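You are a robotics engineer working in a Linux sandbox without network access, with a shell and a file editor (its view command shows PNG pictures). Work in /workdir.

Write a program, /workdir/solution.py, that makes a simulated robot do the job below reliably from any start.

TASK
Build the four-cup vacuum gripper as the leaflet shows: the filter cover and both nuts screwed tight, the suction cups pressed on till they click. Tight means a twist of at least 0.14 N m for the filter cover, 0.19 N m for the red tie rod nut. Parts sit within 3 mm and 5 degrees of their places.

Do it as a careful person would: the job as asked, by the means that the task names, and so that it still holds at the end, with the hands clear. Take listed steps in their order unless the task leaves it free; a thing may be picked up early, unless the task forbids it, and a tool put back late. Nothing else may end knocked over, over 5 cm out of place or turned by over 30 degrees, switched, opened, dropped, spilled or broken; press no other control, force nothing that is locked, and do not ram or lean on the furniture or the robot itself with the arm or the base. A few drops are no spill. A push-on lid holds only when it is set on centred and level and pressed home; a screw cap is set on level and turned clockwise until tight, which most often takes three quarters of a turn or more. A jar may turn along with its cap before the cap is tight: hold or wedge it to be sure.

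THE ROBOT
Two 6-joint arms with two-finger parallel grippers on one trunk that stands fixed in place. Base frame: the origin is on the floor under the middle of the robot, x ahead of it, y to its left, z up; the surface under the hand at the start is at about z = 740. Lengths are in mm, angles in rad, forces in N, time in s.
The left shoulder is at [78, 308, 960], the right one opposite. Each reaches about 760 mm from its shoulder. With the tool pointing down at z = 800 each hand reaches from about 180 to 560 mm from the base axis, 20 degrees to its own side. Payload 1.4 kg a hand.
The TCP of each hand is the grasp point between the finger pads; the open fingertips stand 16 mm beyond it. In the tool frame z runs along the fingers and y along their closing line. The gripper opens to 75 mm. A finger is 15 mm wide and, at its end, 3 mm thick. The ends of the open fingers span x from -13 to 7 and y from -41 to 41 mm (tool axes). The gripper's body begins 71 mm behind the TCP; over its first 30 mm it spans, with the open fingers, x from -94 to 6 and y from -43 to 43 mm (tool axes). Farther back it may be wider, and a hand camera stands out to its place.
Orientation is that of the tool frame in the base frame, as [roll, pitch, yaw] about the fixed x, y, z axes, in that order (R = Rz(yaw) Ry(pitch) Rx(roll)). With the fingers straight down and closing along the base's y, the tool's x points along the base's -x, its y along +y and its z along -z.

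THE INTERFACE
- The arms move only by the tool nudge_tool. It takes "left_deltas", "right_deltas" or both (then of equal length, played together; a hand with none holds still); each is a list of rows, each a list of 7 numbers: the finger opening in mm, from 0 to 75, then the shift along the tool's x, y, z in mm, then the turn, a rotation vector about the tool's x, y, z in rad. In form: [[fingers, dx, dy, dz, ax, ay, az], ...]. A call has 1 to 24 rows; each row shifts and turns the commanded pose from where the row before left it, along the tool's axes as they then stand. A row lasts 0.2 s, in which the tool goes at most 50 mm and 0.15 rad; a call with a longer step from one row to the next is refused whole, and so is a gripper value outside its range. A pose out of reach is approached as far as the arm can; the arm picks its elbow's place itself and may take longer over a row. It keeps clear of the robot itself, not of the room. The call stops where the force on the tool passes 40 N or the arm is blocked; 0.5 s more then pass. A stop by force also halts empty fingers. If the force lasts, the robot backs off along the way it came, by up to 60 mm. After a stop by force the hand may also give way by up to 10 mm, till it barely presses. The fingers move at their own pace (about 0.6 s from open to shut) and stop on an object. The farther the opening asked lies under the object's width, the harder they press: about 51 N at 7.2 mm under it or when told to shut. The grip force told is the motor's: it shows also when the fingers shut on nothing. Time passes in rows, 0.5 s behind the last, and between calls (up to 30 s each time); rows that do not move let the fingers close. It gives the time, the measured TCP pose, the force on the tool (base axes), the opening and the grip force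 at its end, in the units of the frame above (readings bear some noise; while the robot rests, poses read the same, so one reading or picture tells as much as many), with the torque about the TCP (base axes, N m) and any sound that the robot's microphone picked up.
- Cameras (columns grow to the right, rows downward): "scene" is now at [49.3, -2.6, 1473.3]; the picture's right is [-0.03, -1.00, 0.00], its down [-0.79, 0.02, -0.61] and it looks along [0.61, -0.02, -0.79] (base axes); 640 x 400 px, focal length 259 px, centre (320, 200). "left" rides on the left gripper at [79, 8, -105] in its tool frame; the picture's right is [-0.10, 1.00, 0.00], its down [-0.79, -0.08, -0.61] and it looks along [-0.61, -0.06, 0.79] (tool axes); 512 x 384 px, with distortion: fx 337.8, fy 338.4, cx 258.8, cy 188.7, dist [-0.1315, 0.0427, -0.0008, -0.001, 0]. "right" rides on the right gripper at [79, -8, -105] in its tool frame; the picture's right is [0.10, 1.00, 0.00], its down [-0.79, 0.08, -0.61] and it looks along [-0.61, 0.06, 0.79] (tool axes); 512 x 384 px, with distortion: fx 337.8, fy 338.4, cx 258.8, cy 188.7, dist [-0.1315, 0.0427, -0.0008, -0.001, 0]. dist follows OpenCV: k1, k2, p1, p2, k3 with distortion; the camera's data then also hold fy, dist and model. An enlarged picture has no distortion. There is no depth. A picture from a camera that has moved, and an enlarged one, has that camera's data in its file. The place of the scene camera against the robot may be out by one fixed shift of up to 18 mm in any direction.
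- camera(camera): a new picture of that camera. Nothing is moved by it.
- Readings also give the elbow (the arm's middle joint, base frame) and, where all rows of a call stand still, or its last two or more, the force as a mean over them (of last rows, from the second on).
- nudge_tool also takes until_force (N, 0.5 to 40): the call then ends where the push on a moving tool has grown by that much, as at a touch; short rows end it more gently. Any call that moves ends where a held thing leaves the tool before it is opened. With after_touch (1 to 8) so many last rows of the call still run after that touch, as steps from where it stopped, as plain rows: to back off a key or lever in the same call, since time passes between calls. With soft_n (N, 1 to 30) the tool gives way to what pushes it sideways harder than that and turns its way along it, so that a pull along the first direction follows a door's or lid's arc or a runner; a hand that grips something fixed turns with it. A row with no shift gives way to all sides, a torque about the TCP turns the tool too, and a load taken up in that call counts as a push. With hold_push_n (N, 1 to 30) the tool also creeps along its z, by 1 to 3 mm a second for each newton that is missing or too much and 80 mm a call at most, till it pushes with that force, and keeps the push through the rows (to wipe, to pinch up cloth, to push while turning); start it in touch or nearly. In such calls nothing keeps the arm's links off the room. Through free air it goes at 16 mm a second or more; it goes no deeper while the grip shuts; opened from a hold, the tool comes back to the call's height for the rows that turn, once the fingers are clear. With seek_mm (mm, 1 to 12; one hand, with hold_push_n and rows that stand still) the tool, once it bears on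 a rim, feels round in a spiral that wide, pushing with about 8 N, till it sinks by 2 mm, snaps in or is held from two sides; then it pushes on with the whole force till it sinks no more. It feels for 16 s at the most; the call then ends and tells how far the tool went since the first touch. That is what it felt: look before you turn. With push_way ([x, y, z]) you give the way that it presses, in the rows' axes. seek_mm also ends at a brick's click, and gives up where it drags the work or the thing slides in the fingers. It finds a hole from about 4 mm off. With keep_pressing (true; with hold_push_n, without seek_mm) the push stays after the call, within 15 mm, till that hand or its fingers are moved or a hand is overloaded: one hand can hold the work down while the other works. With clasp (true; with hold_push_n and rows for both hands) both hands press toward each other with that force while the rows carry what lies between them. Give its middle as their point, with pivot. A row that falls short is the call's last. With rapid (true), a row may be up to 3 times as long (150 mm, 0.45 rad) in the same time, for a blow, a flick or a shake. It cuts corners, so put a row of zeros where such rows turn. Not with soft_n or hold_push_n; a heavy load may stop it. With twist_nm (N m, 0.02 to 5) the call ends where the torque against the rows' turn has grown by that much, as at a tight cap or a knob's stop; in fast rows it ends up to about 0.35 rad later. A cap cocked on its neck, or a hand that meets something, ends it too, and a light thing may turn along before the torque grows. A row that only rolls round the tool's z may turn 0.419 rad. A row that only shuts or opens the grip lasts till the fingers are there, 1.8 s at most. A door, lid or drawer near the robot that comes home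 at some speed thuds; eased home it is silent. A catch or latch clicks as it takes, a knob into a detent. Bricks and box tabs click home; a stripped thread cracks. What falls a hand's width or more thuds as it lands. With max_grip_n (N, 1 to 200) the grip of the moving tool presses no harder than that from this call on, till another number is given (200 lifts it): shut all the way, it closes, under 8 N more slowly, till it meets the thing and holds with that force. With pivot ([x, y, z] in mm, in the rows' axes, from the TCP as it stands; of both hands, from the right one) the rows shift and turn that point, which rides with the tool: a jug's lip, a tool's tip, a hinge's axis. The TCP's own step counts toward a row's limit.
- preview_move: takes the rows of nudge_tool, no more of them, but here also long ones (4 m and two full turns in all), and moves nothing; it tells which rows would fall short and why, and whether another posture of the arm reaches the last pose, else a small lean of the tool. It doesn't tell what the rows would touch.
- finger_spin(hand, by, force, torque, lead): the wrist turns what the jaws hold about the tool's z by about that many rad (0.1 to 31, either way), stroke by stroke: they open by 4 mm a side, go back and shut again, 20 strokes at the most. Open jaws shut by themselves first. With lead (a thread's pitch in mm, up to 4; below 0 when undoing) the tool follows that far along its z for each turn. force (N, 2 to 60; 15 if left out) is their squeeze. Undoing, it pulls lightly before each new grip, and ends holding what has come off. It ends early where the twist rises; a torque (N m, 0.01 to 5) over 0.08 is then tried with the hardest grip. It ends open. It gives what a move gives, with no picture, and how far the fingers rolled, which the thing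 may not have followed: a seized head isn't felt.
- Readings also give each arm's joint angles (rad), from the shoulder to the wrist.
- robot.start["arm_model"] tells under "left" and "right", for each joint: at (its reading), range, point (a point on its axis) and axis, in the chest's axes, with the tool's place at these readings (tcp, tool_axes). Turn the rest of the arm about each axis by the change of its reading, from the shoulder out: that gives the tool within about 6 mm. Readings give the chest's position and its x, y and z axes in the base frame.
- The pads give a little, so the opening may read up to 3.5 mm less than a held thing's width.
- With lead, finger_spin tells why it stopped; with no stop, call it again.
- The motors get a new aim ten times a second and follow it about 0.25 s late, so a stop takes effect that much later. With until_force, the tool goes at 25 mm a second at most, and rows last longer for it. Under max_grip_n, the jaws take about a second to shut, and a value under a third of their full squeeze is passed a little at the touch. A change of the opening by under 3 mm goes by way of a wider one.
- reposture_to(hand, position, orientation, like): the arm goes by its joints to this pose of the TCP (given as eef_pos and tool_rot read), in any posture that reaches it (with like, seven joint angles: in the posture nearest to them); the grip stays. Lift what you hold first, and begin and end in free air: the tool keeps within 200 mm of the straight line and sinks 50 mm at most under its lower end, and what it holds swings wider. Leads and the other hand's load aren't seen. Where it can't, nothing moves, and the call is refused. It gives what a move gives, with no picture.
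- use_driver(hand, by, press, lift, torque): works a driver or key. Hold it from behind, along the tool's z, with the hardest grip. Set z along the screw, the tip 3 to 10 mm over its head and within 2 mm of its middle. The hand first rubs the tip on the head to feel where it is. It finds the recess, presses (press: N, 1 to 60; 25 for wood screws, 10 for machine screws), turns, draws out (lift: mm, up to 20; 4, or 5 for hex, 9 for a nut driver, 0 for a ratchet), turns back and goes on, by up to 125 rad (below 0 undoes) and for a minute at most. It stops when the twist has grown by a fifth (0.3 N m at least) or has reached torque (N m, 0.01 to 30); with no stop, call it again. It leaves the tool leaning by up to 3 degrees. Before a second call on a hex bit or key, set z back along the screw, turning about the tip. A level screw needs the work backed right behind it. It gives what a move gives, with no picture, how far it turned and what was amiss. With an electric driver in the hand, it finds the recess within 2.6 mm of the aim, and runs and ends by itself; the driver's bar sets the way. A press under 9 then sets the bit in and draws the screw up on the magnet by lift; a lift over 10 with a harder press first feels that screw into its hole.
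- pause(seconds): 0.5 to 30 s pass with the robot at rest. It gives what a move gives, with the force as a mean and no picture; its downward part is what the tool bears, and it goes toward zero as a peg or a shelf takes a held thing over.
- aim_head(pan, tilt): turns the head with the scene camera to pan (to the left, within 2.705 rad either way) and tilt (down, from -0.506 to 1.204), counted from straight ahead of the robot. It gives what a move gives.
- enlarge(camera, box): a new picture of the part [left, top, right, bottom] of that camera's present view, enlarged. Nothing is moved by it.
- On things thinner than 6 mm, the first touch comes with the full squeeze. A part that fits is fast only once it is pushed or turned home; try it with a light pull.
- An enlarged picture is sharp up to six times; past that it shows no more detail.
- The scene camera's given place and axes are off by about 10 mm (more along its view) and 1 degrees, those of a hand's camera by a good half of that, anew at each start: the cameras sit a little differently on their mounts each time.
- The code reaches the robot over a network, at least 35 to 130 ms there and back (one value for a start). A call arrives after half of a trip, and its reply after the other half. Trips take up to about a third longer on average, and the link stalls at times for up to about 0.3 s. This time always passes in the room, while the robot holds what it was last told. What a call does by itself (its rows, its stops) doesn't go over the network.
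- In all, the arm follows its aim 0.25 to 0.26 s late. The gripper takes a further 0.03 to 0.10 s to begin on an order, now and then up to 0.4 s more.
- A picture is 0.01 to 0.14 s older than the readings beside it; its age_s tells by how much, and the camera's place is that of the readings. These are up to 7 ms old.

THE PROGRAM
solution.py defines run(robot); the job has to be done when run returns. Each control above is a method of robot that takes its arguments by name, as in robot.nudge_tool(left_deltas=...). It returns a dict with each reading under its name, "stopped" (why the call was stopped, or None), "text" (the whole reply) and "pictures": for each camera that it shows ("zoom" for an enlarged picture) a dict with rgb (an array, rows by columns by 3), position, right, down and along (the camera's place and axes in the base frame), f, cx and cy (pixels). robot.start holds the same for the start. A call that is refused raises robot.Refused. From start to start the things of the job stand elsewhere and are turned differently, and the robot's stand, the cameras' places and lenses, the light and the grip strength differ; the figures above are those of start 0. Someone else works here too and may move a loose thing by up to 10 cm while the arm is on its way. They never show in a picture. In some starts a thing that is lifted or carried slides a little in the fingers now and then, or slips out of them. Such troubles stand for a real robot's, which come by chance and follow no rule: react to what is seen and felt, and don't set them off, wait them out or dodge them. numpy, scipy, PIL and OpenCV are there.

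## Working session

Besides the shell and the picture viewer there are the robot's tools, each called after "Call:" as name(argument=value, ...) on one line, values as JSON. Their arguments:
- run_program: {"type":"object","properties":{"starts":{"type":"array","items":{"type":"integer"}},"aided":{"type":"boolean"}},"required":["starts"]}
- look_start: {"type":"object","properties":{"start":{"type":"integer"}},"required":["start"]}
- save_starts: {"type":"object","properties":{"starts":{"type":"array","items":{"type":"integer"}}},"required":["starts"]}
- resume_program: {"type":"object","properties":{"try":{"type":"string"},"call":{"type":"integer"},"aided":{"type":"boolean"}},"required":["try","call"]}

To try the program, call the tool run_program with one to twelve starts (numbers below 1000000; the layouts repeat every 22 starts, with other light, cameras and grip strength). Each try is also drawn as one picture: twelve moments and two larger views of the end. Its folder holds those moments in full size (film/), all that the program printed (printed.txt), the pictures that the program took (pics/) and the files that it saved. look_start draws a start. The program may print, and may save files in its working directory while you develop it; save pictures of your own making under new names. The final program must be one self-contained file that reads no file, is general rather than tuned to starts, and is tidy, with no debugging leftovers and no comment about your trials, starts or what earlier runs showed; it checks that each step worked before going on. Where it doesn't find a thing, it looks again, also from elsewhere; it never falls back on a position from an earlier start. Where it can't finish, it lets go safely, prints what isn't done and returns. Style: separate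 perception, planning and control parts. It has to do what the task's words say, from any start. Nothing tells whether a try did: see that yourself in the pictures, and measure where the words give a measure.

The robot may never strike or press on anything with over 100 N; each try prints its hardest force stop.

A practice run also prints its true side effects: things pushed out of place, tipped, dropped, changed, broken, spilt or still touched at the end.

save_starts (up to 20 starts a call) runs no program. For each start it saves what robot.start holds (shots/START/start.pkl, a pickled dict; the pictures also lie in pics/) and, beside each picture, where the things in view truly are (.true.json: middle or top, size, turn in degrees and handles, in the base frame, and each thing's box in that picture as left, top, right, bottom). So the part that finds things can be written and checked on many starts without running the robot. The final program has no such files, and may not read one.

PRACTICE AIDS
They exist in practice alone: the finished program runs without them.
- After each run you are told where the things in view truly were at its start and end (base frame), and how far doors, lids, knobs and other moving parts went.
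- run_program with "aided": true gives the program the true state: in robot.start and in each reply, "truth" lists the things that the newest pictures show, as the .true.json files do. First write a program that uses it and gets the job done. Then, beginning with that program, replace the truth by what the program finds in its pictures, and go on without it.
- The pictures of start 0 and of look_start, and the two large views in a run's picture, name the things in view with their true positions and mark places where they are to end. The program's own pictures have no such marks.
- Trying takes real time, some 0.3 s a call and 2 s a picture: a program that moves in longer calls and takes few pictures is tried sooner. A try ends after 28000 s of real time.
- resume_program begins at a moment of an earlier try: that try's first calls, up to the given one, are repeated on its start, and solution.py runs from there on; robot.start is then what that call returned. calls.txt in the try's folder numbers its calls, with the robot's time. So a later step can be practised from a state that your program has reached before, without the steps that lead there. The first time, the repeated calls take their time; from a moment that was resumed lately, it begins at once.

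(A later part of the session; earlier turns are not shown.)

```bash
cd /workdir && cat src/f_calibrate.py src/g_world.py
```

```text
# ======================================================================================
# Perception: where the hands and their cameras truly are
# ======================================================================================

class ArmModel:
    """Takes the joint readings of an arm to the true poses of its tool and its camera. It learns the
    joints' zero errors, their sag under weight, the place of the arm and the seat of the camera."""

    ZEROS, PLACE, SAG, SEAT = slice(0, 6), slice(6, 12), slice(12, 16), slice(16, 22)
    USUAL = np.r_[np.zeros(12), 0.0, 0.0, 0.09, 0.13, np.zeros(6)]
    SPREAD = np.r_[0.02, 0.03, 0.03, 0.05, 0.04, 0.05, [22] * 3, [0.02] * 3, 0.02, 0.02, 0.04, 0.04, [4] * 3, [0.008] * 3]
    ROUGHNESS = vec(0.6, 0.6, 0.6, 0.003, 0.003, 0.003)
    GAZE = Pose(None, (0, 0, 230))

    def __init__(self, hand):
        self.hand = hand
        self.forget()

    def forget(self):
        self.sightings, self.seat_seen, self.seat_weight = [], nominal_mount(self.hand), np.zeros((6, 6))
        self.adopt(self.USUAL)

    def adopt(self, values):
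        self.values = values
        self.place = Pose(None, shoulder(self.hand)).nudged(values[self.PLACE]) * Pose(None, -shoulder(self.hand))
        self.mount = nominal_mount(self.hand).nudged(values[self.SEAT])

    def bend(self, q):
        """How far the joints truly stand from their readings."""
        frames = arm_frames(self.hand, q)
        weight_at = frames[-1]((-40, 0, -90))
        axes = [frames[1].R[:, 1]] * 3 + [SIDE[self.hand] * frames[4].R[:, 0]]
        levers = [axis[1] * (weight_at - frame.p)[0] - axis[0] * (weight_at - frame.p)[1]
                  for axis, frame in zip(axes, frames[1:5])]
        return self.values[self.ZEROS] + np.r_[0, self.values[self.SAG] * levers / 1000, 0]

    def tool(self, q):
        return self.place * tool_pose(self.hand, q + self.bend(q))

    def camera(self, q):
        return self.tool(q) * self.mount

    def joints(self, pose):
        """The readings at which the tool has this pose; NaN if there are none."""
        local = self.place.inv() * pose
        true = joints_for(self.hand, local.R, local.p)
        return true - self.bend(true - self.bend(true))

    def rough_tools(self, q):
        """As tool, for a stack of readings along a way: the rotations and the positions."""
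        R, p = tool_poses(self.hand, q + np.linspace(self.bend(q[0]), self.bend(q[-1]), len(q)))
        return self.place.R @ R, self.place(p)

    def rough_joints(self, R, p):
        """As joints, for a stack of poses and without the sag."""
        back = self.place.inv()
        return joints_for(self.hand, back.R @ R, back(p)) - self.values[self.ZEROS]

    def learn_seat(self, mount, information):
        self.seat_seen, self.seat_weight = mount, np.linalg.cholesky(information + 1e-9 * np.eye(6)).T
        self.refit()

    def learn(self, q, camera, information):
        """Enters a camera pose that was measured at these readings, with its information about the gaze point."""
        spread = np.linalg.inv(information + 1e-6 * np.eye(6)) + np.diag(self.ROUGHNESS ** 2)
        self.sightings.append((q, camera * self.GAZE, np.linalg.cholesky(np.linalg.inv(spread)).T))
        self.refit()

    def misfits(self):
        return [weight @ (self.camera(q) * self.GAZE).twist_to(seen) for q, seen, weight in self.sightings]

    def refit(self):
        def residuals(x):
            self.adopt(self.USUAL + x * self.SPREAD)
            softened = [m / (1 + m @ m / 25) ** 0.25 for m in self.misfits()]
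            return np.concatenate([x, self.seat_weight @ self.mount.twist_to(self.seat_seen)] + softened)

        residuals(least_squares(residuals, (self.values - self.USUAL) / self.SPREAD, method='lm', ftol=1e-4).x)


def camera_shifted(view, shift):
    """The pose of a camera that has been turned so that its picture moves by so many pixels."""
    return Pose(turn_onto(view.rays(view.centre + shift), view.rays(view.centre)) @ view.pose.R, view.pose.p)


def locate_camera(view, landmarks, others, lost):
    """The fit that puts the camera of a view right among known bodies. If it is lost, it first
    slides and turns their image over the picture."""
    if lost:
        evidence, start, tries = Evidence(view, 4), view.pose, []
        for roll in np.arange(-6, 6.1, 1.5) * RAD:
            evidence.view.pose = start * Pose(rot_z(roll))
            worth, _, shift = evidence.slide(landmarks, 20, 0.3)
            tries.append((worth, camera_shifted(evidence.view, shift)))
        view.pose = max(tries, key=lambda t: t[0])[1]
    for reaches in ((16, 12, 10, 8, 6, 5) if lost else (8, 6, 4), (4, 3, 2, 2)):
        gaze = view.pose * ArmModel.GAZE
        fit = fit_edges([view], landmarks, others, reaches, pose_prior(12, 0.05), gaze.p)
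        view.pose = fit.motion.inv() * view.pose
    return fit


def locate_fingers(shots, mount):
    """The seat of a hand's camera from (picture, opening) pairs in which the fingers stand out against
    the table: its pose in the tool frame, the information about it, and the share of edges that agree."""
    views = [(View(picture, mount), [(finger_shape(opening), Pose())]) for picture, opening in shots]
    evidence = Evidence(views[0][0], 1)
    shift = evidence.slide(views[0][1], 40, 20.0)[2]
    seat = mount.shifted(140 * (evidence.view.rays(evidence.view.centre) - evidence.view.rays(evidence.view.centre + shift)))
    prior = pose_prior(4, 0.008)
    for reach in (10, 8, 6, 4, 3, 2, 2, 2):
        rows = []
        for view, fingers in views:
            view.pose = seat
            outline = Outline(view, fingers)
            rows.append((-edge_jacobian(view, outline, seat.p), *find_edges(view, outline, reach)))
        step, information, support = solve_edges(rows, reach, prior, mount.twist_to(seat))
        seat = seat.nudged(step)
    return seat, information, support


# ======================================================================================
# Perception: the state of the table
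# ======================================================================================

ROUND_KINDS = (FILTER, COVER, SPACER, SPRING, PLUNGER, NUT, CUP)
WIDE_REACHES = (32, 24, 16, 12, 8, 6, 4, 3, 2, 2)
TABLE_POINTS = np.array([(x, y, TABLE_Z) for x in range(280, 700, 15) for y in range(-600, 700, 15)], float)


class Setback(Exception):
    """A step did not work out; it may be tried again."""


class Impasse(Exception):
    """A step has been tried often enough."""


class World:
    """What is known of the table: its top, the leaflet, the boards, the assembly and the loose parts."""

    def __init__(self):
        self.table, self.leaflet, self.scene_pose = None, None, None
        self.boards, self.loose, self.seen_close, self.filled, self.site = [], [], [], {}, None
        self.assembly, self.carried, self.failed_grips = Thing(FLANGE, Pose(None, TABLE_Z * UP)), False, []

    def things(self, *without):
        standing = self.boards + [self.leaflet] + [self.assembly] * (not self.carried) + self.loose
        return [thing for thing in standing if thing not in without]

    def bodies(self, *without):
        return bodies_of(self.things(*without))

    def wanted(self, kind):
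        return sum(slot.kind is kind and slot not in self.filled for slot in SLOTS)

    def fill(self, slot, height=0.0):
        """Enters a part as being in its place, so far over its seat."""
        self.filled[slot] = height
        self.assembly = self.assembly_without()

    def vacate(self, slot):
        self.filled.pop(slot, None)
        self.assembly = self.assembly_without()

    def assembly_without(self, *slots):
        shape = Shape().join(FLANGE.shape, (0, 0, 0))
        for slot, over in self.filled.items():
            if slot not in slots:
                shape.join(slot.kind.shape, slot.at + over * UP)
        return Thing(FLANGE, self.assembly.pose, shape)

    def seat(self, slot):
        return Thing(slot.kind, self.assembly.pose * Pose(None, slot.at))

    def forget(self, thing):
        self.loose = [other for other in self.loose if other is not thing]

    def remove(self, thing):
        self.forget(thing)
        self.carried = thing is self.assembly

    def add(self, thing):
        if thing.kind is FLANGE:
            self.assembly, self.carried = thing.at(Pose(rot_z(thing.pose.yaw), (*thing.pose.p[:2], TABLE_Z))), False
            return self.assembly
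        self.loose.append(thing)
        self.seen_close.append(thing)
        return thing

    def replace(self, old, new):
        self.remove(old)
        return self.add(new)

    def read(self, picture, pose):
        """Finds everything anew in a picture of the whole table. What a hand has seen from close by is kept,
        and so is what was known before and may only be hidden now."""
        view = View(picture, self.scene_pose or pose)
        view = View(picture, view.pose, table_balance(view, TABLE_POINTS))
        table = self.table or Table(view)
        evidence = Evidence(view, 4, [], table)
        leaflet = self.leaflet or best_match(evidence, Thing(LEAFLET, Pose()), [
            table.frame * Pose(rot_z(yaw * RAD), (450, 0, 0)) for yaw in range(-20, 21, 5)], 120)
        boards = [find_large(evidence, Thing(kind, Pose(None, TABLE_Z * UP)), np.arange(-48, 49, 6) * RAD, 1)
                  for kind in BOARDS]
        if leaflet:
            evidence.paint(leaflet.body)
        assembly = find_large(evidence, self.assembly, self.assembly.pose.yaw + np.arange(-90, 90, 6) * RAD)
        if None in boards + [assembly, leaflet]:
            raise Setback('the flange, a board or the leaflet is not in view')
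        if self.scene_pose is None:
            start = view.pose
            _, view.pose, (*boards, assembly) = max((level_camera(view, boards + [assembly], k) for k in range(4)), key=lambda t: t[0])
            foot = view.on_level(View(picture, start).project(leaflet.pose.p), TABLE_Z)
            self.leaflet = refined(view, leaflet.at(Pose(leaflet.pose.R, foot)))
            self.scene_pose, self.table, self.boards, self.assembly = view.pose, Table(view), boards, assembly
        else:
            self.boards, self.assembly = [refined(view, board) for board in boards], refined(view, assembly)
        former, self.carried = self.loose, False
        self.loose = [thing for thing in former if thing in self.seen_close]
        evidence = Evidence(view, 4, self.bodies(), self.table)
        for kind in (CARRIER, KEEPER):
            bar = self.missing(kind) and find_large(evidence, Thing(kind, Pose(None, (TABLE_Z + 6) * UP)), np.arange(0, 180, 6) * RAD)
            if bar:
                self.loose.append(sight_bar(evidence, bar, self.bodies(), self.boards, 0.5).thing)
                evidence.paint(self.loose[-1].body)
        self.add_round_parts(view, 0.5)
        for thing in former:
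            if self.missing(thing.kind) and all(norm(thing.middle - other.middle) > 15 for other in self.loose):
                self.loose.append(thing)
        return view

    def parts(self, kind):
        return [thing for thing in self.loose if thing.kind is kind]

    def missing(self, kind):
        return self.wanted(kind) - len(self.parts(kind))

    def add_round_parts(self, view, height_error):
        """Enters the likeliest of the parts in a view that are still missing."""
        kinds = [kind for kind in ROUND_KINDS if self.missing(kind)]
        evidence = Evidence(view, 2, self.bodies(), self.table)
        for sighting in find_round_parts(evidence, kinds, self.bodies(), self.boards, height_error):
            if self.missing(sighting.thing.kind):
                self.loose.append(sighting.thing)


def sight_part(view, thing, world):
    """The sighting of a thing in a close view of the place where it should be; a round one may have tipped over."""
    others = world.bodies(thing)
    evidence = Evidence(view, 2 ** max(1, round(math.log2(view.scale(thing.middle) / 0.9))), others)
    guess = thing.at(evidence.match(*thing.body, 15)[2])
    if thing.kind in (CARRIER, KEEPER):
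        return sight_bar(evidence, guess, others, world.boards, 1.5)
    guesses, sight = [guess], unit(guess.middle - view.pose.p)
    if sight[2] > -GRAZING:
        guesses = [guess.at(guess.pose.shifted(along * sight * (1, 1, 0))) for along in (0, -4, 4)]
    elif thing.kind.round:
        other = explain_blob(evidence, view.project(guess.middle), [thing.kind], others, world.boards, 1.0)
        guesses = [moved for each in guesses + ([other.thing] if other else []) for moved in grounded(view, each, world.boards)]
    return max((Sighting(guess, evidence, others, 1.0, (16, 8, 6, 4, 3, 2, 2)) for guess in guesses + [thing]), key=lambda s: s.worth)


def sight_assembly(view, assembly, others):
    """The fit of the assembly to a view; whatever is amiss with the model of the arm becomes part of its pose."""
    near = fit_edges([view], [assembly.body], others, (12, 8, 6, 4, 3, 2, 2), pose_prior((3, 3, 0.8), (0.004, 0.004, 0.02)))
    far = fit_edges([view], [assembly.body], others, (32, 32, 24, 16, 12, 8, 6, 4, 3, 2, 2), pose_prior((8, 8, 0.8), (0.004, 0.004, 0.1)))
    return far if far.support > near.support + 0.03 else near


def sight_load(view, held, tool, others):
    """The pose of a part that is pinched between the fingers, and the share of its edges that agree. Rings are easily taken
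    for one another, so it is sought from several guesses, and from ever wilder ones while it is not seen clearly.
    A spring shows too little of its height and tilt."""
    shift, turn = ((0.8, 0.3, 0.1), vec(0.002, 0.003, 0.002)) if held.kind is SPRING else ((0.8, 0.4, 0.8), vec(0.03, 0.04, 0.01))
    pad, prior = tool(PAD), pose_prior(shift, turn, tool.R)

    def fitted(pose, reaches, prior):
        fit = fit_edges([view], [(held.shape, pose)], others, reaches, prior, pad)
        return fit.motion * pose, fit.support

    def guess(depth=0.0, cant=0.0, tilt=0.0):
        return held.pose.turned_about(rot(tool.R @ (cant, tilt, 0) * RAD), pad).shifted(depth * unit(pad - view.pose.p))

    def better(known, rival):
        return rival if rival[1] > known[1] + 0.05 + 0.1 * (angle_between(rival[0].axis, held.pose.axis) > 6 * RAD) else known

    tries = [fitted(held.pose.shifted(x * tool.R[:, 0]), (8, 6, 4, 3), pose_prior(shift, turn / 4, tool.R))
             for x in (0, -1.2, 1.2, -2.4, 2.4, -3.6, 3.6)]
    pose = max(tries, key=lambda t: t[1] - 0.005 * norm(t[0].p - held.pose.p))[0]
    best = better(fitted(pose, (4, 3, 2, 2), prior), fitted(held.pose, WIDE_REACHES, 0.2 * prior))
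    if best[1] < held.kind.clearness + 0.08 and held.kind is not SPRING:
        guesses = [guess(depth, cant) for depth in range(-12, 13, 6) for cant in (-7, 0, 7)] + [guess(cant=cant) for cant in (-14, 14)]
        guesses += [guess(depth, 0, tilt) for depth in (-6, 6) for tilt in (-12, 12)] + [guess(tilt=tilt) for tilt in range(-28, 29, 8)]
        pose = max((fitted(pose, WIDE_REACHES[:-2], 0.05 * prior) for pose in guesses), key=lambda t: t[1])[0]
        best = better(best, fitted(pose, (8, 6, 4, 3, 2, 2), 0.2 * prior))
    return best


def sight_height(view, world, frame, slot):
    """How far over its seat a part is seen in the assembly, and the share of its edges that agree with that."""
    seat, prior, tries = frame * Pose(None, slot.at), pose_prior((0.4, 0.4, 1.5), (0.01, 0.01, 0.01)), []
    cases = [(world.assembly_without(slot), np.arange(0, min(slot.depth, 20) + 3, 2.5))]
    if slot.spring:
        cases.append((world.assembly_without(slot, slot.spring), [-slot.rim]))
    for rest, heights in cases:
        for pose in [seat.shifted(height * UP) for height in heights]:
            fit = fit_edges([view], [(slot.kind.shape, pose)], [(rest.shape, frame)], (6, 4, 3, 2), prior)
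            tries.append(((fit.motion * pose).p[2] - seat.p[2], fit.support))
    return max(tries, key=lambda t: t[1])
```

```bash
cd /workdir && sed -n 1,260p src/h_plan.py
```

```text
# ======================================================================================
# Planning: room for the hand, grips, transfers and routes
# ======================================================================================

MARGINS = (2, 4, 7, 11, 16)
TIP, SHANK, BODY = range(3)
PLAIN, OFF_MIDDLE, ASKEW = range(3)
HEADROOM = vec(1.5, 3, 4)
SPARE_OPENING, ROOM_COST = (7, 11, 17), (0.6, 0.2, 0.0)
LEANS, FINE_LEANS = np.arange(-42, 73, 6) * RAD, np.arange(-42, 73, 3) * RAD
SKEWS, CANTS = np.arange(-45, 46, 15) * RAD, (0, -15, 15, -22, 22)
DIRECTIONS = np.arange(24) * 15 * RAD
SLANT_STEP, LONGEST_RUN = 3 * RAD, 10
HOLE_TOP = {CARRIER: 17.5, KEEPER: 8.0}
EASY_SLANT = {FLANGE: math.inf, SPRING: 22 * RAD}
SITE_AREA = np.array([(x * sx, y * sy, 0.6) for x, y in ((165, 50), (50, 80)) for sx in (1, -1) for sy in (1, -1)])
DETOURS = [(290, 100, 0.3), (330, 20, 0.3), (250, 190, 0.3), (400, 150, 0.7)]
TRUNK_FRONT, TRUNK_TOP = 175.0, 860.0
TRAVEL_FLOOR, NO_LOAD = TABLE_Z + 68, np.zeros((0, 3))
HAND_BOXES = [((-96, -46, -101), (8, 46, -54)), ((-74, -30, -235), (-14, 30, -101)),
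              ((-14, -12, -124), (80, 12, -112)), ((73, -22, -132), (92, 22, -103)), ((92, -22, -132), (102, 22, -122))]


@functools.lru_cache(maxsize=None)
def body_cloud(spacing):
    return np.concatenate([box_surface(low, high, spacing) for low, high in HAND_BOXES])


@functools.lru_cache(maxsize=None)
def hand_cloud(opening):
    """Points on the hand in the tool frame, and for each whether it belongs to a TIP, a SHANK or the BODY."""
    fingers = []
    for side in (-1, 1):
        sections = np.array(finger_sections(opening, side)[:3])
        for a, b, count, across in ((*sections[:2], 7, 4), (*sections[1:], 5, 7)):
            for near_inner, near_outer, far_outer, far_inner in np.linspace(a, b, count):
                fingers += [np.linspace(near_inner, far_inner, across), np.linspace(near_outer, far_outer, across)]
    fingers, body = np.concatenate(fingers), body_cloud(14)
    return np.r_[fingers, body], np.r_[np.where(fingers[:, 2] > -1, TIP, SHANK), np.full(len(body), BODY)]


def motor_cloud(hand, R, p, q):
    """For a stack of tool poses, points on the underside of the motor that stands out from the wrist."""
    swing, pitch = -SIDE[hand] * q[:, 0], q[:, 1:4].sum(1) - math.pi
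    along = np.c_[np.cos(swing) * np.cos(pitch), np.sin(swing) * np.cos(pitch), -np.sin(pitch)]
    middles = (R @ (-TOOL_OFFSET, 0, -TOOL_LENGTH) + p)[:, None] + vec(40, 75)[:, None] * along[:, None]
    shell = np.array([(0, 0, -34)] + [27 * heading(a) - 22 * UP for a in DIRECTIONS[::4]])
    return (middles[:, :, None] + shell).reshape(len(q), -1, 3)


def clears_trunk(hand, q):
    """For a stack of joint readings, whether the robot would let its hand go there; it keeps it well off its own body."""
    R, p = tool_poses(hand, q)
    points = hand_cloud(75)[0] @ R.transpose(0, 2, 1) + p[:, None]
    return ~((points[..., 0] < TRUNK_FRONT) & (points[..., 2] < TRUNK_TOP)).any(1)


class Relief:
    """The height of all that stands around, as seen from above, widened by each of the margins."""

    LOW, CELLS = vec(100, -800), (800, 1700)

    def __init__(self, things, pieces=()):
        pieces = list(pieces) + [thing.pose(piece) for thing in things for piece in thing.shape.pieces]
        self.layers = np.zeros((len(MARGINS), *self.CELLS), np.int16)
        for piece in sorted(pieces, key=lambda corners: corners[:, 2].max()):
            hull = cv2.convexHull(np.round(16 * (piece[:, :2] - self.LOW)[:, ::-1]).astype(np.int32))
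            height = round(10 * (piece[:, 2].max() - TABLE_Z))
            for layer, margin in zip(self.layers, MARGINS):
                cv2.fillConvexPoly(layer, hull, height, shift=4)
                cv2.polylines(layer, [hull], True, height, 2 * margin - 1, shift=4)

    def above(self, points, layer):
        """How high points are over what stands under them."""
        cells = np.clip(points[..., :2] - self.LOW + 0.5, 0, np.subtract(self.CELLS, 1)).astype(int)
        return points[..., 2] - TABLE_Z - self.layers[layer, cells[..., 0], cells[..., 1]] / 10

    def clearance(self, hand, R, p, q, opening, room):
        """For a stack of tool poses, by how much the hand could sink with margins to spare; room is 0, 1 or 2."""
        points, level = hand_cloud(round(opening))
        hand_gap = self.above(points @ R.transpose(0, 2, 1) + p[:, None], level + room) - HEADROOM[level]
        return np.minimum(hand_gap.min(1), self.above(motor_cloud(hand, R, p, q), -1).min(1) - HEADROOM[BODY])


@functools.lru_cache(maxsize=None)
def own_relief(kind):
    thing = Thing(kind, Pose(None, (500, 0, TABLE_Z)))
    return thing.pose, Relief([thing])


def clears_itself(thing, R, p):
    """For a stack of tool poses, whether the body of the hand stays off the long thing that it holds."""
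    pose, relief = own_relief(thing.kind)
    return relief.above((pose * thing.pose.inv())(body_cloud(9) @ R.transpose(0, 2, 1) + p[:, None]), 1).min(1) > 1


class Grip:
    """A tool pose at which a hand can take or leave a resting thing. Grips of the same channel whose slants
    are equal hold the thing in the same way; the slant is the angle between the fingers and its axis."""

    def __init__(self, thing, hand, hold, pose, opening, cost):
        self.thing, self.hand, self.channel, self.pose, self.opening, self.cost = thing, hand, (hand, hold.channel), pose, opening, cost
        self.slant = slant_of(pose.R.T @ thing.pose.axis)
        self.place = hold.place or thing.kind.grip_place(self.slant)


def slant_of(axis_in_tool):
    return math.atan2(-axis_in_tool[0], -axis_in_tool[2])


class Hold:
    """A way to hold a resting thing with the tool upright: the x of the fingers on the thing, their direction, the skew
    and the cant by which they turn and tilt the thing as they close, and the place that they grip if it is a shallow one."""

    def __init__(self, channel, x, direction, skew=0.0, place=None, cant=0.0):
        self.channel, self.x, self.place = channel, x, place
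        self.R, self.off_square = rot_z(direction + skew) @ rot_x(cant), abs(skew) + abs(cant)

    def cost(self, lean):
        shallow = 0.3 + 8 * lean ** 2 if self.place else 0.0
        return min((self.x / 30) ** 2, abs(self.x) / 40) + 2 * self.off_square + 0.5 * lean ** 2 + shallow


def holds_of(thing, daring):
    """The ways to hold a resting thing: PLAIN ones, those OFF_MIDDLE too, or even ASKEW."""
    def across(offsets):
        return [Hold(offset, sense * offset, thing.pose.yaw + (1 - sense) * math.pi / 2) for offset in offsets for sense in (1, -1)]

    if thing.kind is FLANGE:
        return across(range(-20, 21, 10)) + [Hold(f'neck {k % 12}', 0, thing.pose.yaw + turn, place=FLANGE_NECK)
                                                    for k, turn in enumerate(DIRECTIONS) if abs(math.sin(turn)) > 0.4]
    if not thing.kind.round:
        return across(range(-60, 61, 20) if daring else (-20, 0, 20))
    if thing.lying:
        return [Hold(0, 0, azimuth(thing.pose.axis) + turn, skew) for turn in (0, math.pi) for skew in (SKEWS if daring == ASKEW else [0.0])]
    if daring != ASKEW:
        return [Hold(0, 0, direction) for direction in DIRECTIONS]
    return [Hold(0, 0, direction * RAD, cant=cant * RAD) for cant in CANTS for direction in range(0, 360, 10 if cant else 5)]


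def other_way_round(thing):
    return thing.at(thing.pose * Pose(rot_y(math.pi), thing.kind.height * UP))


class Drag:
    """A level stroke of the shut fingers that are set into an end hole of a bar, and how the bar trails after them."""

    def __init__(self, bar, end, stroke):
        self.hole, self.stroke, self.bars = vec(end, 0, HOLE_TOP[bar.kind]), stroke, [bar]
        for step in [stroke / 8] * 8:
            pose = self.bars[-1].pose
            head, tail = pose((end, 0, 0)), pose((-0.6 * end, 0, 0))
            turn = azimuth(head + step - tail) - azimuth(head - tail)
            self.bars.append(bar.at(pose.turned_about(rot_z(turn), head).shifted(step)))


class Planner:
    """Answers questions of reach and room for the table as it stands."""

    def __init__(self, world, models, things):
        wall = world.table.frame(list(itertools.product((-400, 900), (-world.table.half - 5, -2000), (1000,))))
        trunk = np.array(list(itertools.product((0, 150), (-420, 420), (905,))))
        kept_free = [] if world.site is None else [world.site(SITE_AREA)]
        self.world, self.models, self.things = world, models, things
        self.relief = Relief(things, [wall, trunk] + kept_free)

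    def without(self, *things):
        left = [thing for thing in self.things if thing not in things]
        return self if len(left) == len(self.things) else Planner(self.world, self.models, left)

    def grips(self, thing, most_rise, lift=60.0, leans=LEANS, daring=PLAIN):
        """All grips on a resting thing from which the hand can rise by `lift`. It may have to stay higher
        than it should, by `most_rise` at the most."""
        tilt = np.eye(3) if thing.kind.round else turn_onto(UP, thing.pose.axis)
        holds = holds_of(thing, daring)
        leaning = np.array([tool_axes(0, lean) for lean in leans])
        R = np.concatenate([tilt @ hold.R @ leaning for hold in holds])
        holds, awkward = zip(*[(hold, hold.cost(lean)) for hold in holds for lean in leans])
        x, skews, heights, widths = np.transpose([(hold.x, hold.off_square, *(hold.place or thing.kind.grip_place(slant_of(axis))))
                                                  for hold, axis in zip(holds, thing.pose.axis @ R)])
        widths = np.round(widths / np.cos(skews) + 20 * np.tan(skews), 1)
        p = thing.pose(np.c_[x, 0 * x, heights]) - R @ PAD
        found = []
        for hand, model in self.models.items():
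            q = model.rough_joints(R, p)
            slack = np.minimum(joint_slack(q), joint_slack(model.rough_joints(R, p + lift * UP)))
            for width in set(widths):
                near = np.flatnonzero((slack > (0.02 if daring == ASKEW else 0.07)) & (widths == width))
                if len(near):
                    near = near[clears_trunk(hand, q[near]) & (thing.kind.round or clears_itself(thing, R[near], p[near]))]
                if not len(near):
                    continue
                openings = np.minimum(width + np.array(SPARE_OPENING), 75)
                rises = np.array([np.maximum(0, -self.relief.clearance(hand, R[near], p[near], q[near], opening, room))
                                  for room, opening in enumerate(openings)])
                costs = np.where(rises <= most_rise, np.array(ROOM_COST)[:, None] + 0.3 * rises / most_rise, np.inf)
                for k, room, cost, rise in zip(near, costs.argmin(0), costs.min(0), rises.T):
                    if np.isfinite(cost):
                        found.append(Grip(thing, hand, holds[k], Pose(R[k], p[k] + rise[room] * UP), openings[room],
                                          cost + awkward[k] + 0.5 * ramp(slack[k], 0.4, 0.05) + self.bad_luck(hand, R[k], p[k])))
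        return found

    def bad_luck(self, hand, R, p):
        """The extra cost of a grip that is like those with which a step has failed."""
        return 0.8 * sum(grip.hand == hand and norm(grip.pose.p - p) < 25 and np.trace(grip.pose.R.T @ R) > 2.85
                         for grip in self.world.failed_grips)

    def rise(self, hand, pose, opening):
        """How much higher than at this pose the hand has to stay."""
        q = self.models[hand].joints(pose)
        if joint_slack(q) < -0.05 or not clears_trunk(hand, q[None])[0]:
            return math.inf
        return max(0.0, -self.relief.clearance(hand, pose.R[None], pose.p[None], q[None], opening, 0)[0])

    def turning_range(self, thing, hand):
        """An unbroken run of upright grips on a seated screw part, in clockwise order."""
        grips = {round(azimuth(-grip.pose.R[:, 0]) / DIRECTIONS[1]) % len(DIRECTIONS): grip
                 for grip in self.grips(thing, 2.0, 40.0, [0.0]) if grip.hand == hand}
        runs = [list(itertools.takewhile(bool, (grips.get((first - k) % len(DIRECTIONS)) for k in range(len(DIRECTIONS)))))
                for first in grips]
        run = max(runs, key=len, default=[])
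        return run[max(0, len(run) - LONGEST_RUN) // 2:][:LONGEST_RUN]

    def seating_goals(self, seated, depth=0.0):
        """The grips with which a part can be put in its place, each with its cost and its tolerated tilt."""
        if seated.kind.torque:
            runs = [self.turning_range(seated, hand) for hand in self.models]
            return [(run[0], 4 / (len(run) - 1), SLANT_STEP) for run in runs if len(run) >= 4]
        shakiness = {hand: ramp(norm((seated.pose.p - shoulder(hand))[:2]), 460, 540) for hand in SIDE}
        return [(grip, grip.cost + shakiness[grip.hand] + (grip.slant / EASY_SLANT.get(seated.kind, 30 * RAD)) ** 2, SLANT_STEP)
                for grip in self.grips(seated, seated.kind.free_fall, depth + 45)]

    def resting_goals(self, kind):
        """As seating_goals, for putting a part down anywhere out of the way."""
        return [(grip, grip.cost + stopover_cost(stop), tolerated_tilt(stop))
                for stop in self.stopovers(kind) for grip in self.grips(stop, kind.grip_play, daring=OFF_MIDDLE)]

    def free_spots(self, radius):
        """Spots on the bare table, well apart and within easy reach, that have the most room around them."""
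        x, y = np.mgrid[0:Relief.CELLS[0]:5, 0:Relief.CELLS[1]:5]
        ground = np.dstack([x + Relief.LOW[0], y + Relief.LOW[1], np.full(x.shape, TABLE_Z)])
        room = 5 * cv2.distanceTransform((self.relief.layers[0, ::5, ::5] == 0).astype(np.uint8), cv2.DIST_L2, 5)
        worth = np.where(self.world.table.holds(ground, radius + 25) & (room > radius + 8), np.minimum(room, 110), -np.inf)
        reach = {hand: np.linalg.norm((ground - shoulder(hand))[..., :2], axis=-1) for hand in SIDE}
        spots = []
        for hands in [list(SIDE)] * 3 + [[hand] for hand in SIDE] * 2:
            score = worth - sum(np.maximum(0, np.abs(reach[hand] - 350) - 80) for hand in hands)
            if np.isfinite(score.max()):
                spots.append(ground[np.unravel_index(score.argmax(), score.shape)])
                worth[np.linalg.norm(ground - spots[-1], axis=-1) < 70] = -np.inf
        return spots

    def stopovers(self, kind):
        """The places and poses in which a part might be set down for a new grip."""
        if kind.round:
            return [Thing(kind, pose) for spot in self.free_spots(kind.height / 2 + 10)
                    for pose in [kind.upright(spot)] + [kind.lying(spot, yaw) for yaw in DIRECTIONS[::2]]]
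        spots = sorted((vec(x, y, TABLE_Z) for x in range(280, 561, 35) for y in range(-630, 631, 35)),
```

```bash
cd /workdir && sed -n 261,490p src/h_plan.py
```

```text
                       key=lambda spot: min(abs(norm((spot - shoulder(hand))[:2]) - 350) for hand in SIDE))
        return [thing for yaw in DIRECTIONS[:12] for side in SIDE.values() for thing in itertools.islice(
            filter(self.has_room, (Thing(kind, kind.upright(spot, yaw)) for spot in spots if side * spot[1] >= 0)), 1)]

    def has_room(self, thing):
        """Whether a long thing would rest on the bare table with some room around it."""
        points = thing.pose(footprint(thing.kind))
        return self.world.table.holds(points, 8).all() and self.relief.above(points, 3).min() > -0.5

    def taking_grips(self, thing, daring=PLAIN):
        ways = [thing, other_way_round(thing)] if thing.lying and thing.kind.reversible else [thing]
        play, leans = (thing.kind.grip_play + 1.5, FINE_LEANS) if daring else (thing.kind.grip_play, LEANS)
        planner = self.without(thing)
        return [grip for way in ways for grip in planner.grips(way, play, 60.0, leans, daring)]

    def grip_like(self, grip, thing):
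        """The grip on a thing that has been seen anew that comes closest to an earlier one, or None."""
        for daring in (PLAIN, ASKEW):
            alike = [(norm(other.pose.twist_to(grip.pose)[3:]) + 0.1 * other.cost, other) for other in self.taking_grips(thing, daring)
                     if other.channel == grip.channel and abs(wrap(other.slant - grip.slant)) < 4 * RAD
                     and norm(other.pose.twist_to(grip.pose)[3:]) < 0.3]
            if alike:
                return min(alike, key=lambda pair: pair[0])[1]
        return None

    def leaving_pose(self, load, grip):
        """The tool pose that sets a load down like the thing of a grip, and how much higher the hand has to stay."""
        righting = rotvec(turn_onto((grip.pose * load.pose).axis, grip.thing.pose.axis))
        ground = grip.thing.pose(load.shape.extremes)[:, 2].min()
        for share in (1.0, 0.6, 0.3, 0.0):
            pose = Pose(rot(share * righting) @ grip.pose.R, grip.pose.p)
            rest = load.at(pose * load.pose)
            pose = pose.shifted((grip.thing.middle - rest.middle) * (1, 1, 0) + (ground - rest.pose(load.shape.extremes)[:, 2].min()) * UP)
            rise = self.rise(grip.hand, pose, grip.opening)
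            if rise < 2.0:
                break
        return (pose, rise) if rise < 15 else (grip.pose, 3.0)

    def hindrance(self, things):
        """A part that can be set aside and stands close to one of the things; best one whose removal frees it."""
        world, pairs = self.world, []
        for thing, other in itertools.product(things, world.loose):
            gap = cdist(outline_of(thing)[:, :2], outline_of(other)[:, :2]).min()
            if other is not thing and gap < 170:
                frees = thing is not world.assembly and self.without(thing, other).taking_grips(thing, ASKEW)
                pairs.append((gap - 200 * bool(frees), other))
        for cost, other in sorted(pairs, key=lambda pair: pair[0]):
            planner = self if other.kind.round else self.without(other)
            if cost < 80 and planner.transfer([other], planner.resting_goals(other.kind)):
                return other
        return None

    def transfer(self, things, goals):
        """The first leg of the cheapest way to bring one of the things to one of the goals, by way of
        stopovers if need be: its cost, the thing, the grip that takes it and the grip that leaves it; or None."""
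        def takes(daring):
            return [(thing, grip) for thing in things for grip in self.taking_grips(thing, daring)]

        plain = takes(PLAIN)
        best = cheapest_leg(plain, goals)
        if not goals or best and best[0] < 1.3 + min(goal[1] for goal in goals):
            return best
        rests, leaves = self.resting_goals(things[0].kind), goals
        for _ in range(3):
            onward, remaining = onward_costs(leaves), collections.defaultdict(lambda: math.inf)
            for grip, _, _ in rests:
                remaining[grip.thing] = min(remaining[grip.thing], grip.cost + onward(grip)[0])
            leaves = goals + [(grip, cost + remaining[grip.thing], tilt) for grip, cost, tilt in rests]
        return cheapest_leg(plain, leaves) or cheapest_leg(takes(ASKEW), leaves)

    def drag(self, bar):
        """The first stroke of the best way, of one or two, to pull a bar within easy reach: the drag, the hand, and
        its pose at the start; or None."""
        @functools.lru_cache(maxsize=None)
        def start_of(drag):
            return min((start for hand in SIDE for start in self.drag_starts(drag, hand)), key=lambda start: start[0], default=None)

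        def cost(way):
            return max(remoteness(way[-1].bars[-1]), 520) + sum(15 + norm(drag.stroke) / 10 for drag in way)

        ways = [[first] + second for first in self.free_drags(bar) for second in [[]] + [[drag] for drag in self.free_drags(first.bars[-1])]]
        for way in sorted(ways, key=cost):
            if cost(way) < remoteness(bar) and all(map(start_of, way)):
                return (way[0], *start_of(way[0])[1:])
        return None

    def free_drags(self, bar):
        """The drags in which a bar trails behind the fingers, stays on the table and meets nothing."""
        def is_free(drag):
            points = np.array([each.pose(footprint(bar.kind)[::3]) for each in drag.bars[1:]])
            return self.world.table.holds(points, 10).all() and self.relief.above(points, 0).min() > -3

        return filter(is_free, (Drag(bar, end, length * heading(direction)) for end in STATIONS[2:] for direction in DIRECTIONS
                                for length in (70, 120, 170, 220) if end * bar.pose.R[:, 0] @ heading(direction) > -25))

    def drag_starts(self, drag, hand):
        """The tool poses, with their cost and the hand, from which a drag can be carried out."""
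        directions, leans = np.transpose(list(itertools.product(DIRECTIONS, LEANS)))
        R = np.array([tool_axes(*angles) for angles in zip(directions, leans)])
        corners = np.c_[np.where(leans > 0, FINGER[0][1], FINGER[0][2]), 0 * leans, np.full(len(R), FINGER[0][0])]
        p = drag.bars[0].pose(drag.hole) - np.einsum('kij,kj->ki', R, corners)
        fine, slack = np.arange(len(R)), np.full(len(R), math.inf)
        for share, lift in itertools.product(np.linspace(0, 1, 6), (3, 60)):
            moved = p[fine] + share * drag.stroke + lift * UP
            q = self.models[hand].rough_joints(R[fine], moved)
            slack[fine] = np.minimum(slack[fine], joint_slack(q))
            near = slack[fine] > 0.05
            if not near.any():
                return []
            fine = fine[near][clears_trunk(hand, q[near]) & (self.relief.clearance(hand, R[fine][near], moved[near], q[near], 0, 0) > 0)]
        return [(abs(abs(leans[k]) - 0.5) + ramp(slack[k], 0.4, 0.05), hand, Pose(R[k], p[k])) for k in fine]

    def ladder(self, hand, q):
        """Readings that lift the tool step by step: straight up, then drawing it in, and at last from the shoulder alone."""
        model, rungs = self.models[hand], [q]
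        pose = model.tool(q)
        inward = unit((shoulder(hand) - pose.p) * (1, 1, 0))
        for lift in range(30, 271, 30):
            tries = [model.joints(pose.shifted(lift * UP + back * inward)) for back in range(0, max(1, lift - 50), 15)]
            rungs += [q for q in tries if joint_slack(q) > 0][:1]
        while len(rungs) < 8:
            rungs.append(rungs[-1] - (0, 0.08, 0, 0, 0, 0))
        return rungs

    def is_clear(self, hand, start, end, opening, load, gap=12):
        """Whether the hand and the points of its load stay well clear on a straight line of the joints."""
        q = np.linspace(start, end, 2 + int(np.abs(end - start).max() / 0.04))
        R, p = self.models[hand].rough_tools(q)
        points = np.r_[hand_cloud(round(opening))[0], load] @ R.transpose(0, 2, 1) + p[:, None]
        points = np.concatenate([points, motor_cloud(hand, R, p, q)], axis=1)
        return points[..., 2].min() > TRAVEL_FLOOR and self.relief.above(points, -1).min() > gap and clears_trunk(hand, q).all()

    def route(self, hand, start, end, opening, load, detour=True):
        """Corners, as joint readings, of a way up from one place, across and down to another; or None."""
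        def is_clear(a, b):
            return self.is_clear(hand, a, b, opening, load)

        up, down = self.ladder(hand, start), self.ladder(hand, end)
        clear_up, clear_down = ([k for k, q in enumerate(rungs) if is_clear(q, q)] for rungs in (up, down))
        for i, j in sorted(itertools.product(clear_up, clear_down), key=sum):
            if is_clear(up[i], down[j]):
                return [up[1:i + 1], [down[j]], down[:j][::-1]]
        swings = -SIDE[hand] * vec((start[0] + end[0]) / 2, start[0], end[0])
        for swing, (reach, height, lean) in itertools.product(swings, DETOURS * detour):
            via = self.models[hand].joints(Pose(tool_axes(swing, lean), shoulder(hand) + reach * heading(swing) + height * UP))
            out = self.route(hand, start, via, opening, load, False)
            back = out and self.route(hand, via, end, opening, load, False)
            if back:
                return out + back
        return None


def outline_of(thing):
    """Points that cover a thing as seen from above."""
    return thing.pose(np.concatenate(thing.shape.pieces) if thing.kind.round else footprint(thing.kind))


def remoteness(bar):
    """The distance of a bar from the nearer shoulder, and more if it lies crosswise."""
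    sights = [(bar.middle - shoulder(hand)) * (1, 1, 0) for hand in SIDE]
    return min(norm(sight) + 170 * (unit(sight) @ bar.pose.R[:, 1]) ** 2 for sight in sights)


def stopover_cost(thing):
    return 1.0 + (0.5 if thing.lying else thing.kind.topple_cost)


def tolerated_tilt(thing):
    """How far from its resting pose a part may be tilted as it is let go."""
    return 27 * RAD if thing.lying else thing.kind.steadiness


def onward_costs(leaves):
    """From (grip, cost, tolerated tilt) of the ways to leave a part, a function that gives the cost of the
    best of them, and its grip, for a part that has been taken with some grip."""
    table, turn = {}, round(2 * math.pi / SLANT_STEP)
    for grip, cost, tolerance in leaves:
        most = round(tolerance / SLANT_STEP)
        for off in range(-most, most + 1):
            key = grip.channel, (round(grip.slant / SLANT_STEP) + off) % turn
            total = cost + 0.6 * (off / max(most, 1)) ** 2
            if total < table.get(key, (math.inf,))[0]:
                table[key] = total, grip
    return lambda grip: table.get((grip.channel, round(grip.slant / SLANT_STEP) % turn), (math.inf, None))


def cheapest_leg(takes, leaves):
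    onward = onward_costs(leaves)
    legs = [(grip.cost + onward(grip)[0], thing, grip, onward(grip)[1]) for thing, grip in takes if onward(grip)[1]]
    return min(legs, key=lambda leg: leg[0], default=None)


def building_sites(world, models):
    """Poses of the flange at which the arms can screw on it, best first, with the loose parts in the way of each."""
    fixed = Planner(world, models, world.boards + [world.leaflet])
    outlines = [outline_of(part) for part in world.loose]
    sites = []
    for x, y, yaw in itertools.product(range(300, 441, 10), range(-140, 141, 10), range(60, 121, 10)):
        flange = Thing(FLANGE, Pose(rot_z(yaw * RAD), (x, y, TABLE_Z)))
        reaches = [sorted(norm((flange.pose((along, 0, 0)) - shoulder(hand))[:2]) for hand in SIDE) for along in (-ROD_X, 0, ROD_X)]
        if max(reach[0] for reach in reaches) > 445 or not fixed.has_room(flange):
            continue
        gaps = []
        for outline in outlines:
            local = np.abs(flange.pose.inv()(outline)[:, :2])
            gaps.append(min(np.linalg.norm(np.maximum(local - (135, 24), 0), axis=1).min(), np.hypot(*local.T).min() - 45))
        cost = sum((1.5 + part.kind.topple_cost + 3 * (not part.kind.round)) if gap < 28 else 0.8 * ramp(gap, 80, 28)
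                   for part, gap in zip(world.loose, gaps))
        cost += sum(ramp(near, 400, 445) + ramp(far, 440, 600) for near, far in reaches) + abs(yaw - 90) / 60
        cost += sum(ramp(world.table.frame.inv()(flange.pose((end, 0, 0)))[0], 70, 0) for end in STATIONS[2:])
        sites.append((cost, flange, [part for part, gap in zip(world.loose, gaps) if gap < 28]))
    return sorted(sites, key=lambda site: site[0])


def viewpoints(planner, hand, landmarks, count):
    """Joint readings, as unlike each other as can be, at which the hand's camera looks at one of the landmarks."""
    model, gaze, found = planner.models[hand], unit((-0.45, 0, 0.9)), []
    for landmark, direction, lean, distance in itertools.product(landmarks, DIRECTIONS, (-0.4, -0.1, 0.2, 0.5), (280, 340)):
        R = tool_axes(direction, lean)
        pose = Pose(R, landmark - R @ (distance * gaze + model.mount.p))
        q = model.joints(pose)
        if joint_slack(q) > 0.15 and pose.p[2] > TABLE_Z + 130 and planner.is_clear(hand, q, q, 75, NO_LOAD, 40):
            found.append(q)
    found = np.array(found).reshape(-1, 6)
    weighted, chosen = found * (2, 1, 1, 1, 1.5, 0.6), []
    apart = -np.linalg.norm(weighted - weighted.mean(0), axis=1)
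    for k in range(min(count, len(found))):
        chosen.append(apart.argmax())
        apart = np.linalg.norm(weighted[:, None] - weighted[chosen], axis=2).min(1)
    return found[chosen]
```

```bash
cd /workdir && cat src/i_control.py
```

```text
# ======================================================================================
# Control: the robot's calls
# ======================================================================================

ROW_SHIFT, ROW_TURN, MOST_ROWS = 45.0, 0.14, 24
HAND_PICTURE, SCENE_PICTURE = vec(512, 384), vec(640, 400)


def picture_pose(picture):
    axes = np.c_[picture['right'], picture['down'], picture['along']]
    return Pose(Rotation.from_matrix(axes).as_matrix(), picture['position'])


class Rig:
    """The robot and its newest readings."""

    def __init__(self, robot):
        self.robot, self.reading, self.snaps = robot, robot.start, 0

    def call(self, name, **arguments):
        try:
            reply = getattr(self.robot, name)(**arguments)
        except self.robot.Refused as refusal:
            raise Setback(f'the robot refused {name}: {refusal}')
        if 'left_eef_pos' in reply:
            self.reading = reply
        self.snaps += any('heard' in line and ('snap' in line or 'click' in line) for line in reply['text'].splitlines())
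        return reply

    def enlarge(self, camera, box):
        return self.call('enlarge', camera=camera, box=[float(edge) for edge in box])['pictures']['zoom']

    def scan_table(self):
        """The table in one picture, stitched from enlargements by the scene camera, and that camera's pose."""
        whole = self.call('camera', camera='scene')['pictures']['scene']
        view = View(whole, picture_pose(whole))
        corners = view.project([(x, y, TABLE_Z + 10) for x in (185, 860) for y in (-660, 780)])
        low, high = np.maximum(corners.min(0), 0), np.minimum(corners.max(0), SCENE_PICTURE)
        tile = SCENE_PICTURE / 4
        counts = np.ceil((high - low - (20, 15)) / (tile - (20, 15))).astype(int)
        starts = [np.linspace(low[k], high[k] - tile[k], counts[k]).round() for k in range(2)]
        return stitch([self.enlarge('scene', (u, v, u + tile[0], v + tile[1])) for v in starts[1] for u in starts[0]]), view.pose


class Arm:
    """Moves one hand by its true pose, and looks through its camera.

    The joints are soft. `push` is the downward force that the hand is meant to put on what it touches, or
    minus the weight that it carries; the command leads the joints by as much as they give way under it.
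    A move counts from where the arm is; one that goes `onward` counts from where the last one was aimed,
    so that whatever a touch has kept the arm from doing is taken back."""

    def __init__(self, rig, hand):
        self.rig, self.hand, self.model = rig, hand, ArmModel(hand)
        self.lens = rig.reading['pictures'][hand]
        self.opening, self.balance, self.load, self.hold = 75.0, np.ones(3), None, None
        self.push, self.aim = 0.0, self.q
        outward = SIDE[hand] * 0.55
        self.parking = self.joints(Pose(tool_axes(outward, 0.55), shoulder(hand) + 290 * heading(outward) + 190 * UP))

    def read(self, name):
        return self.rig.reading[f'{self.hand}_{name}']

    @property
    def read_pose(self):
        return Pose(Rotation.from_euler('xyz', self.read('tool_rot')).as_matrix(), self.read('eef_pos'))

    @property
    def q(self):
        pose = self.read_pose
        q = joints_for(self.hand, pose.R, pose.p)
        return np.delete(self.read('joint angles'), 2) if np.isnan(q).any() else q

    @property
    def pose(self):
        return self.model.tool(self.q)

    @property
    def width(self):
        return float(self.read('grip_width'))

    @property
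    def twist(self):
        """The torque against a clockwise turn."""
        return float(self.read('ft_torque')[2])

    @property
    def held(self):
        """The load at its place in the base frame."""
        return self.load.at(self.pose * self.load.pose)

    @property
    def parked(self):
        return np.abs(self.q - self.parking).max() < 0.1

    def joints(self, pose):
        q = self.model.joints(pose)
        if np.isnan(q).any():
            raise Setback('a pose is out of reach')
        return q

    def send(self, rows, **options):
        """Plays rows till they end or the robot stops; gives the reason for the stop, or None."""
        for first in range(0, len(rows), MOST_ROWS):
            reply = self.rig.call('nudge_tool', **{self.hand + '_deltas': rows[first:first + MOST_ROWS]}, **options)
            if reply['stopped']:
                self.push, self.aim = min(self.push, 0.0), self.q
                return reply['stopped']
        return None

    def grip(self, opening, **options):
        self.opening = opening
        self.send([[float(opening)] + [0.0] * 6], **options)

    def play(self, path, push=None, onward=False, **options):
        """Goes through joint readings, one a row, and on the first rows changes over to a new push."""
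        change = 0.0 if push is None else push - self.push
        pushes = self.push + change * np.minimum(1, np.arange(len(path) + 1) / min(len(path), 1 + abs(change) // 3))
        poses = [tool_pose(self.hand, q + giving(self.hand, q, -force * UP))
                 for q, force in zip([self.aim if onward else self.q] + list(path), pushes)]
        steps = [a.inv() * b for a, b in zip(poses, poses[1:])]
        self.push, self.aim = pushes[-1], path[-1]
        return self.send([[float(value) for value in (self.opening, *step.p, *rotvec(step.R))] for step in steps], **options)

    def travel(self, corners, pace=1.0):
        """Goes through joint readings in straight lines of the joints."""
        path, last = [], self.q
        for corner in corners:
            for count in itertools.count(1):
                leg = list(np.linspace(last, corner, count + 1))
                poses = [tool_pose(self.hand, q) for q in leg]
                steps = np.array([a.twist_to(b) for a, b in zip(poses, poses[1:])])
                if np.all(np.linalg.norm(steps.reshape(-1, 2, 3), axis=2) <= pace * vec(ROW_SHIFT, ROW_TURN)):
                    break
            path, last = path + leg[1:], corner
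        return self.play(path)

    def move(self, goal, step=6.0, push=None, onward=False):
        """Goes to a pose in a straight line, by about so many mm a row, starting and ending gently."""
        start = self.model.tool(self.aim) if onward else self.pose
        twist, change = start.twist_to(goal), 0.0 if push is None else abs(push - self.push)
        count = math.ceil(max(norm(twist[:3]) / step, norm(twist[3:]) / (step * 0.005), change / 3, 3))
        shares = 0.5 - 0.5 * np.cos(np.r_[1:count + 1, count] * math.pi / count)
        return self.play([self.joints(start.nudged(twist * share)) for share in shares], push, onward)

    def descend(self, goal, heights):
        """Comes down toward a pose by stages; each one corrects what the friction of the joints has left."""
        for stage in [goal.shifted(height * UP) for height in heights]:
            self.move(stage)
            for _ in range(2):
                if norm(self.pose.p - stage.p) > 4.0:
                    say('again', tw(self.pose, stage))  #dev
                    self.move(self.pose.nudged(0.6 * self.pose.twist_to(stage)), 1.5)
            if norm(self.pose.p - stage.p) > 6.0:
                self.move(self.pose.shifted(25 * UP))
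                raise Setback('the hand does not get where it should')

    def press(self, push):
        self.move(self.model.tool(self.aim), push=push, onward=True)

    def seek(self, radius, push=5.0):
        """Lets the robot feel round for the mouth that the load rests beside, and push it in."""
        way = [float(value) for value in self.pose.R.T @ -UP]
        self.send([[float(self.opening)] + [0.0] * 6] * 2, hold_push_n=push, seek_mm=radius, push_way=way)
        force = self.read('wrist_force')[2]
        self.push, self.aim = force if force > 3 else 0.0, self.q

    def roll(self, goal, step, push=None, onward=False, **options):
        """Goes to a pose by turning evenly about the vertical, by about so many rad a row."""
        start = self.model.tool(self.aim) if onward else self.pose
        twist = start.twist_to(goal)
        count = max(2, math.ceil(norm(twist[3:]) / step), math.ceil(norm(twist[:3]) / 4))
        return self.play([self.joints(start.nudged(twist * k / count)) for k in range(1, count + 1)], push, onward, **options)

    def relax(self):
        """Stops pressing on what the hand touches."""
        self.move(self.pose, push=0.0, onward=True)

    def box_around(self, points, least):
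        """The part of the camera's plain picture, at least so many pixels wide, that shows some points."""
        local = self.model.camera(self.q).inv()(points)
        flat = local[:, :2] / np.maximum(local[:, 2:], 20)
        square = np.minimum((flat ** 2).sum(1, keepdims=True), 1.2)
        k1, k2 = self.lens['dist'][:2]
        pixels = flat * (1 + k1 * square + k2 * square ** 2) * self.lens['f'] + (self.lens['cx'], self.lens['cy'])
        size = HAND_PICTURE * np.clip((np.ptp(pixels, axis=0) / HAND_PICTURE).max(), least / HAND_PICTURE[0], 1)
        low = np.clip((pixels.min(0) + pixels.max(0) - size) / 2, 0, HAND_PICTURE - size)
        return (*low, *(low + size))

    def look(self, points=None, least=128):
        """A view through the hand's camera, enlarged to the given points if there are any."""
        box = (0, 0, *HAND_PICTURE) if points is None else self.box_around(points, least)
        screens = [(hand_shape(self.width, 0.7), self.model.mount.inv())]
        return View(self.rig.enlarge(self.hand, box), self.model.camera(self.q), self.balance, screens)
```

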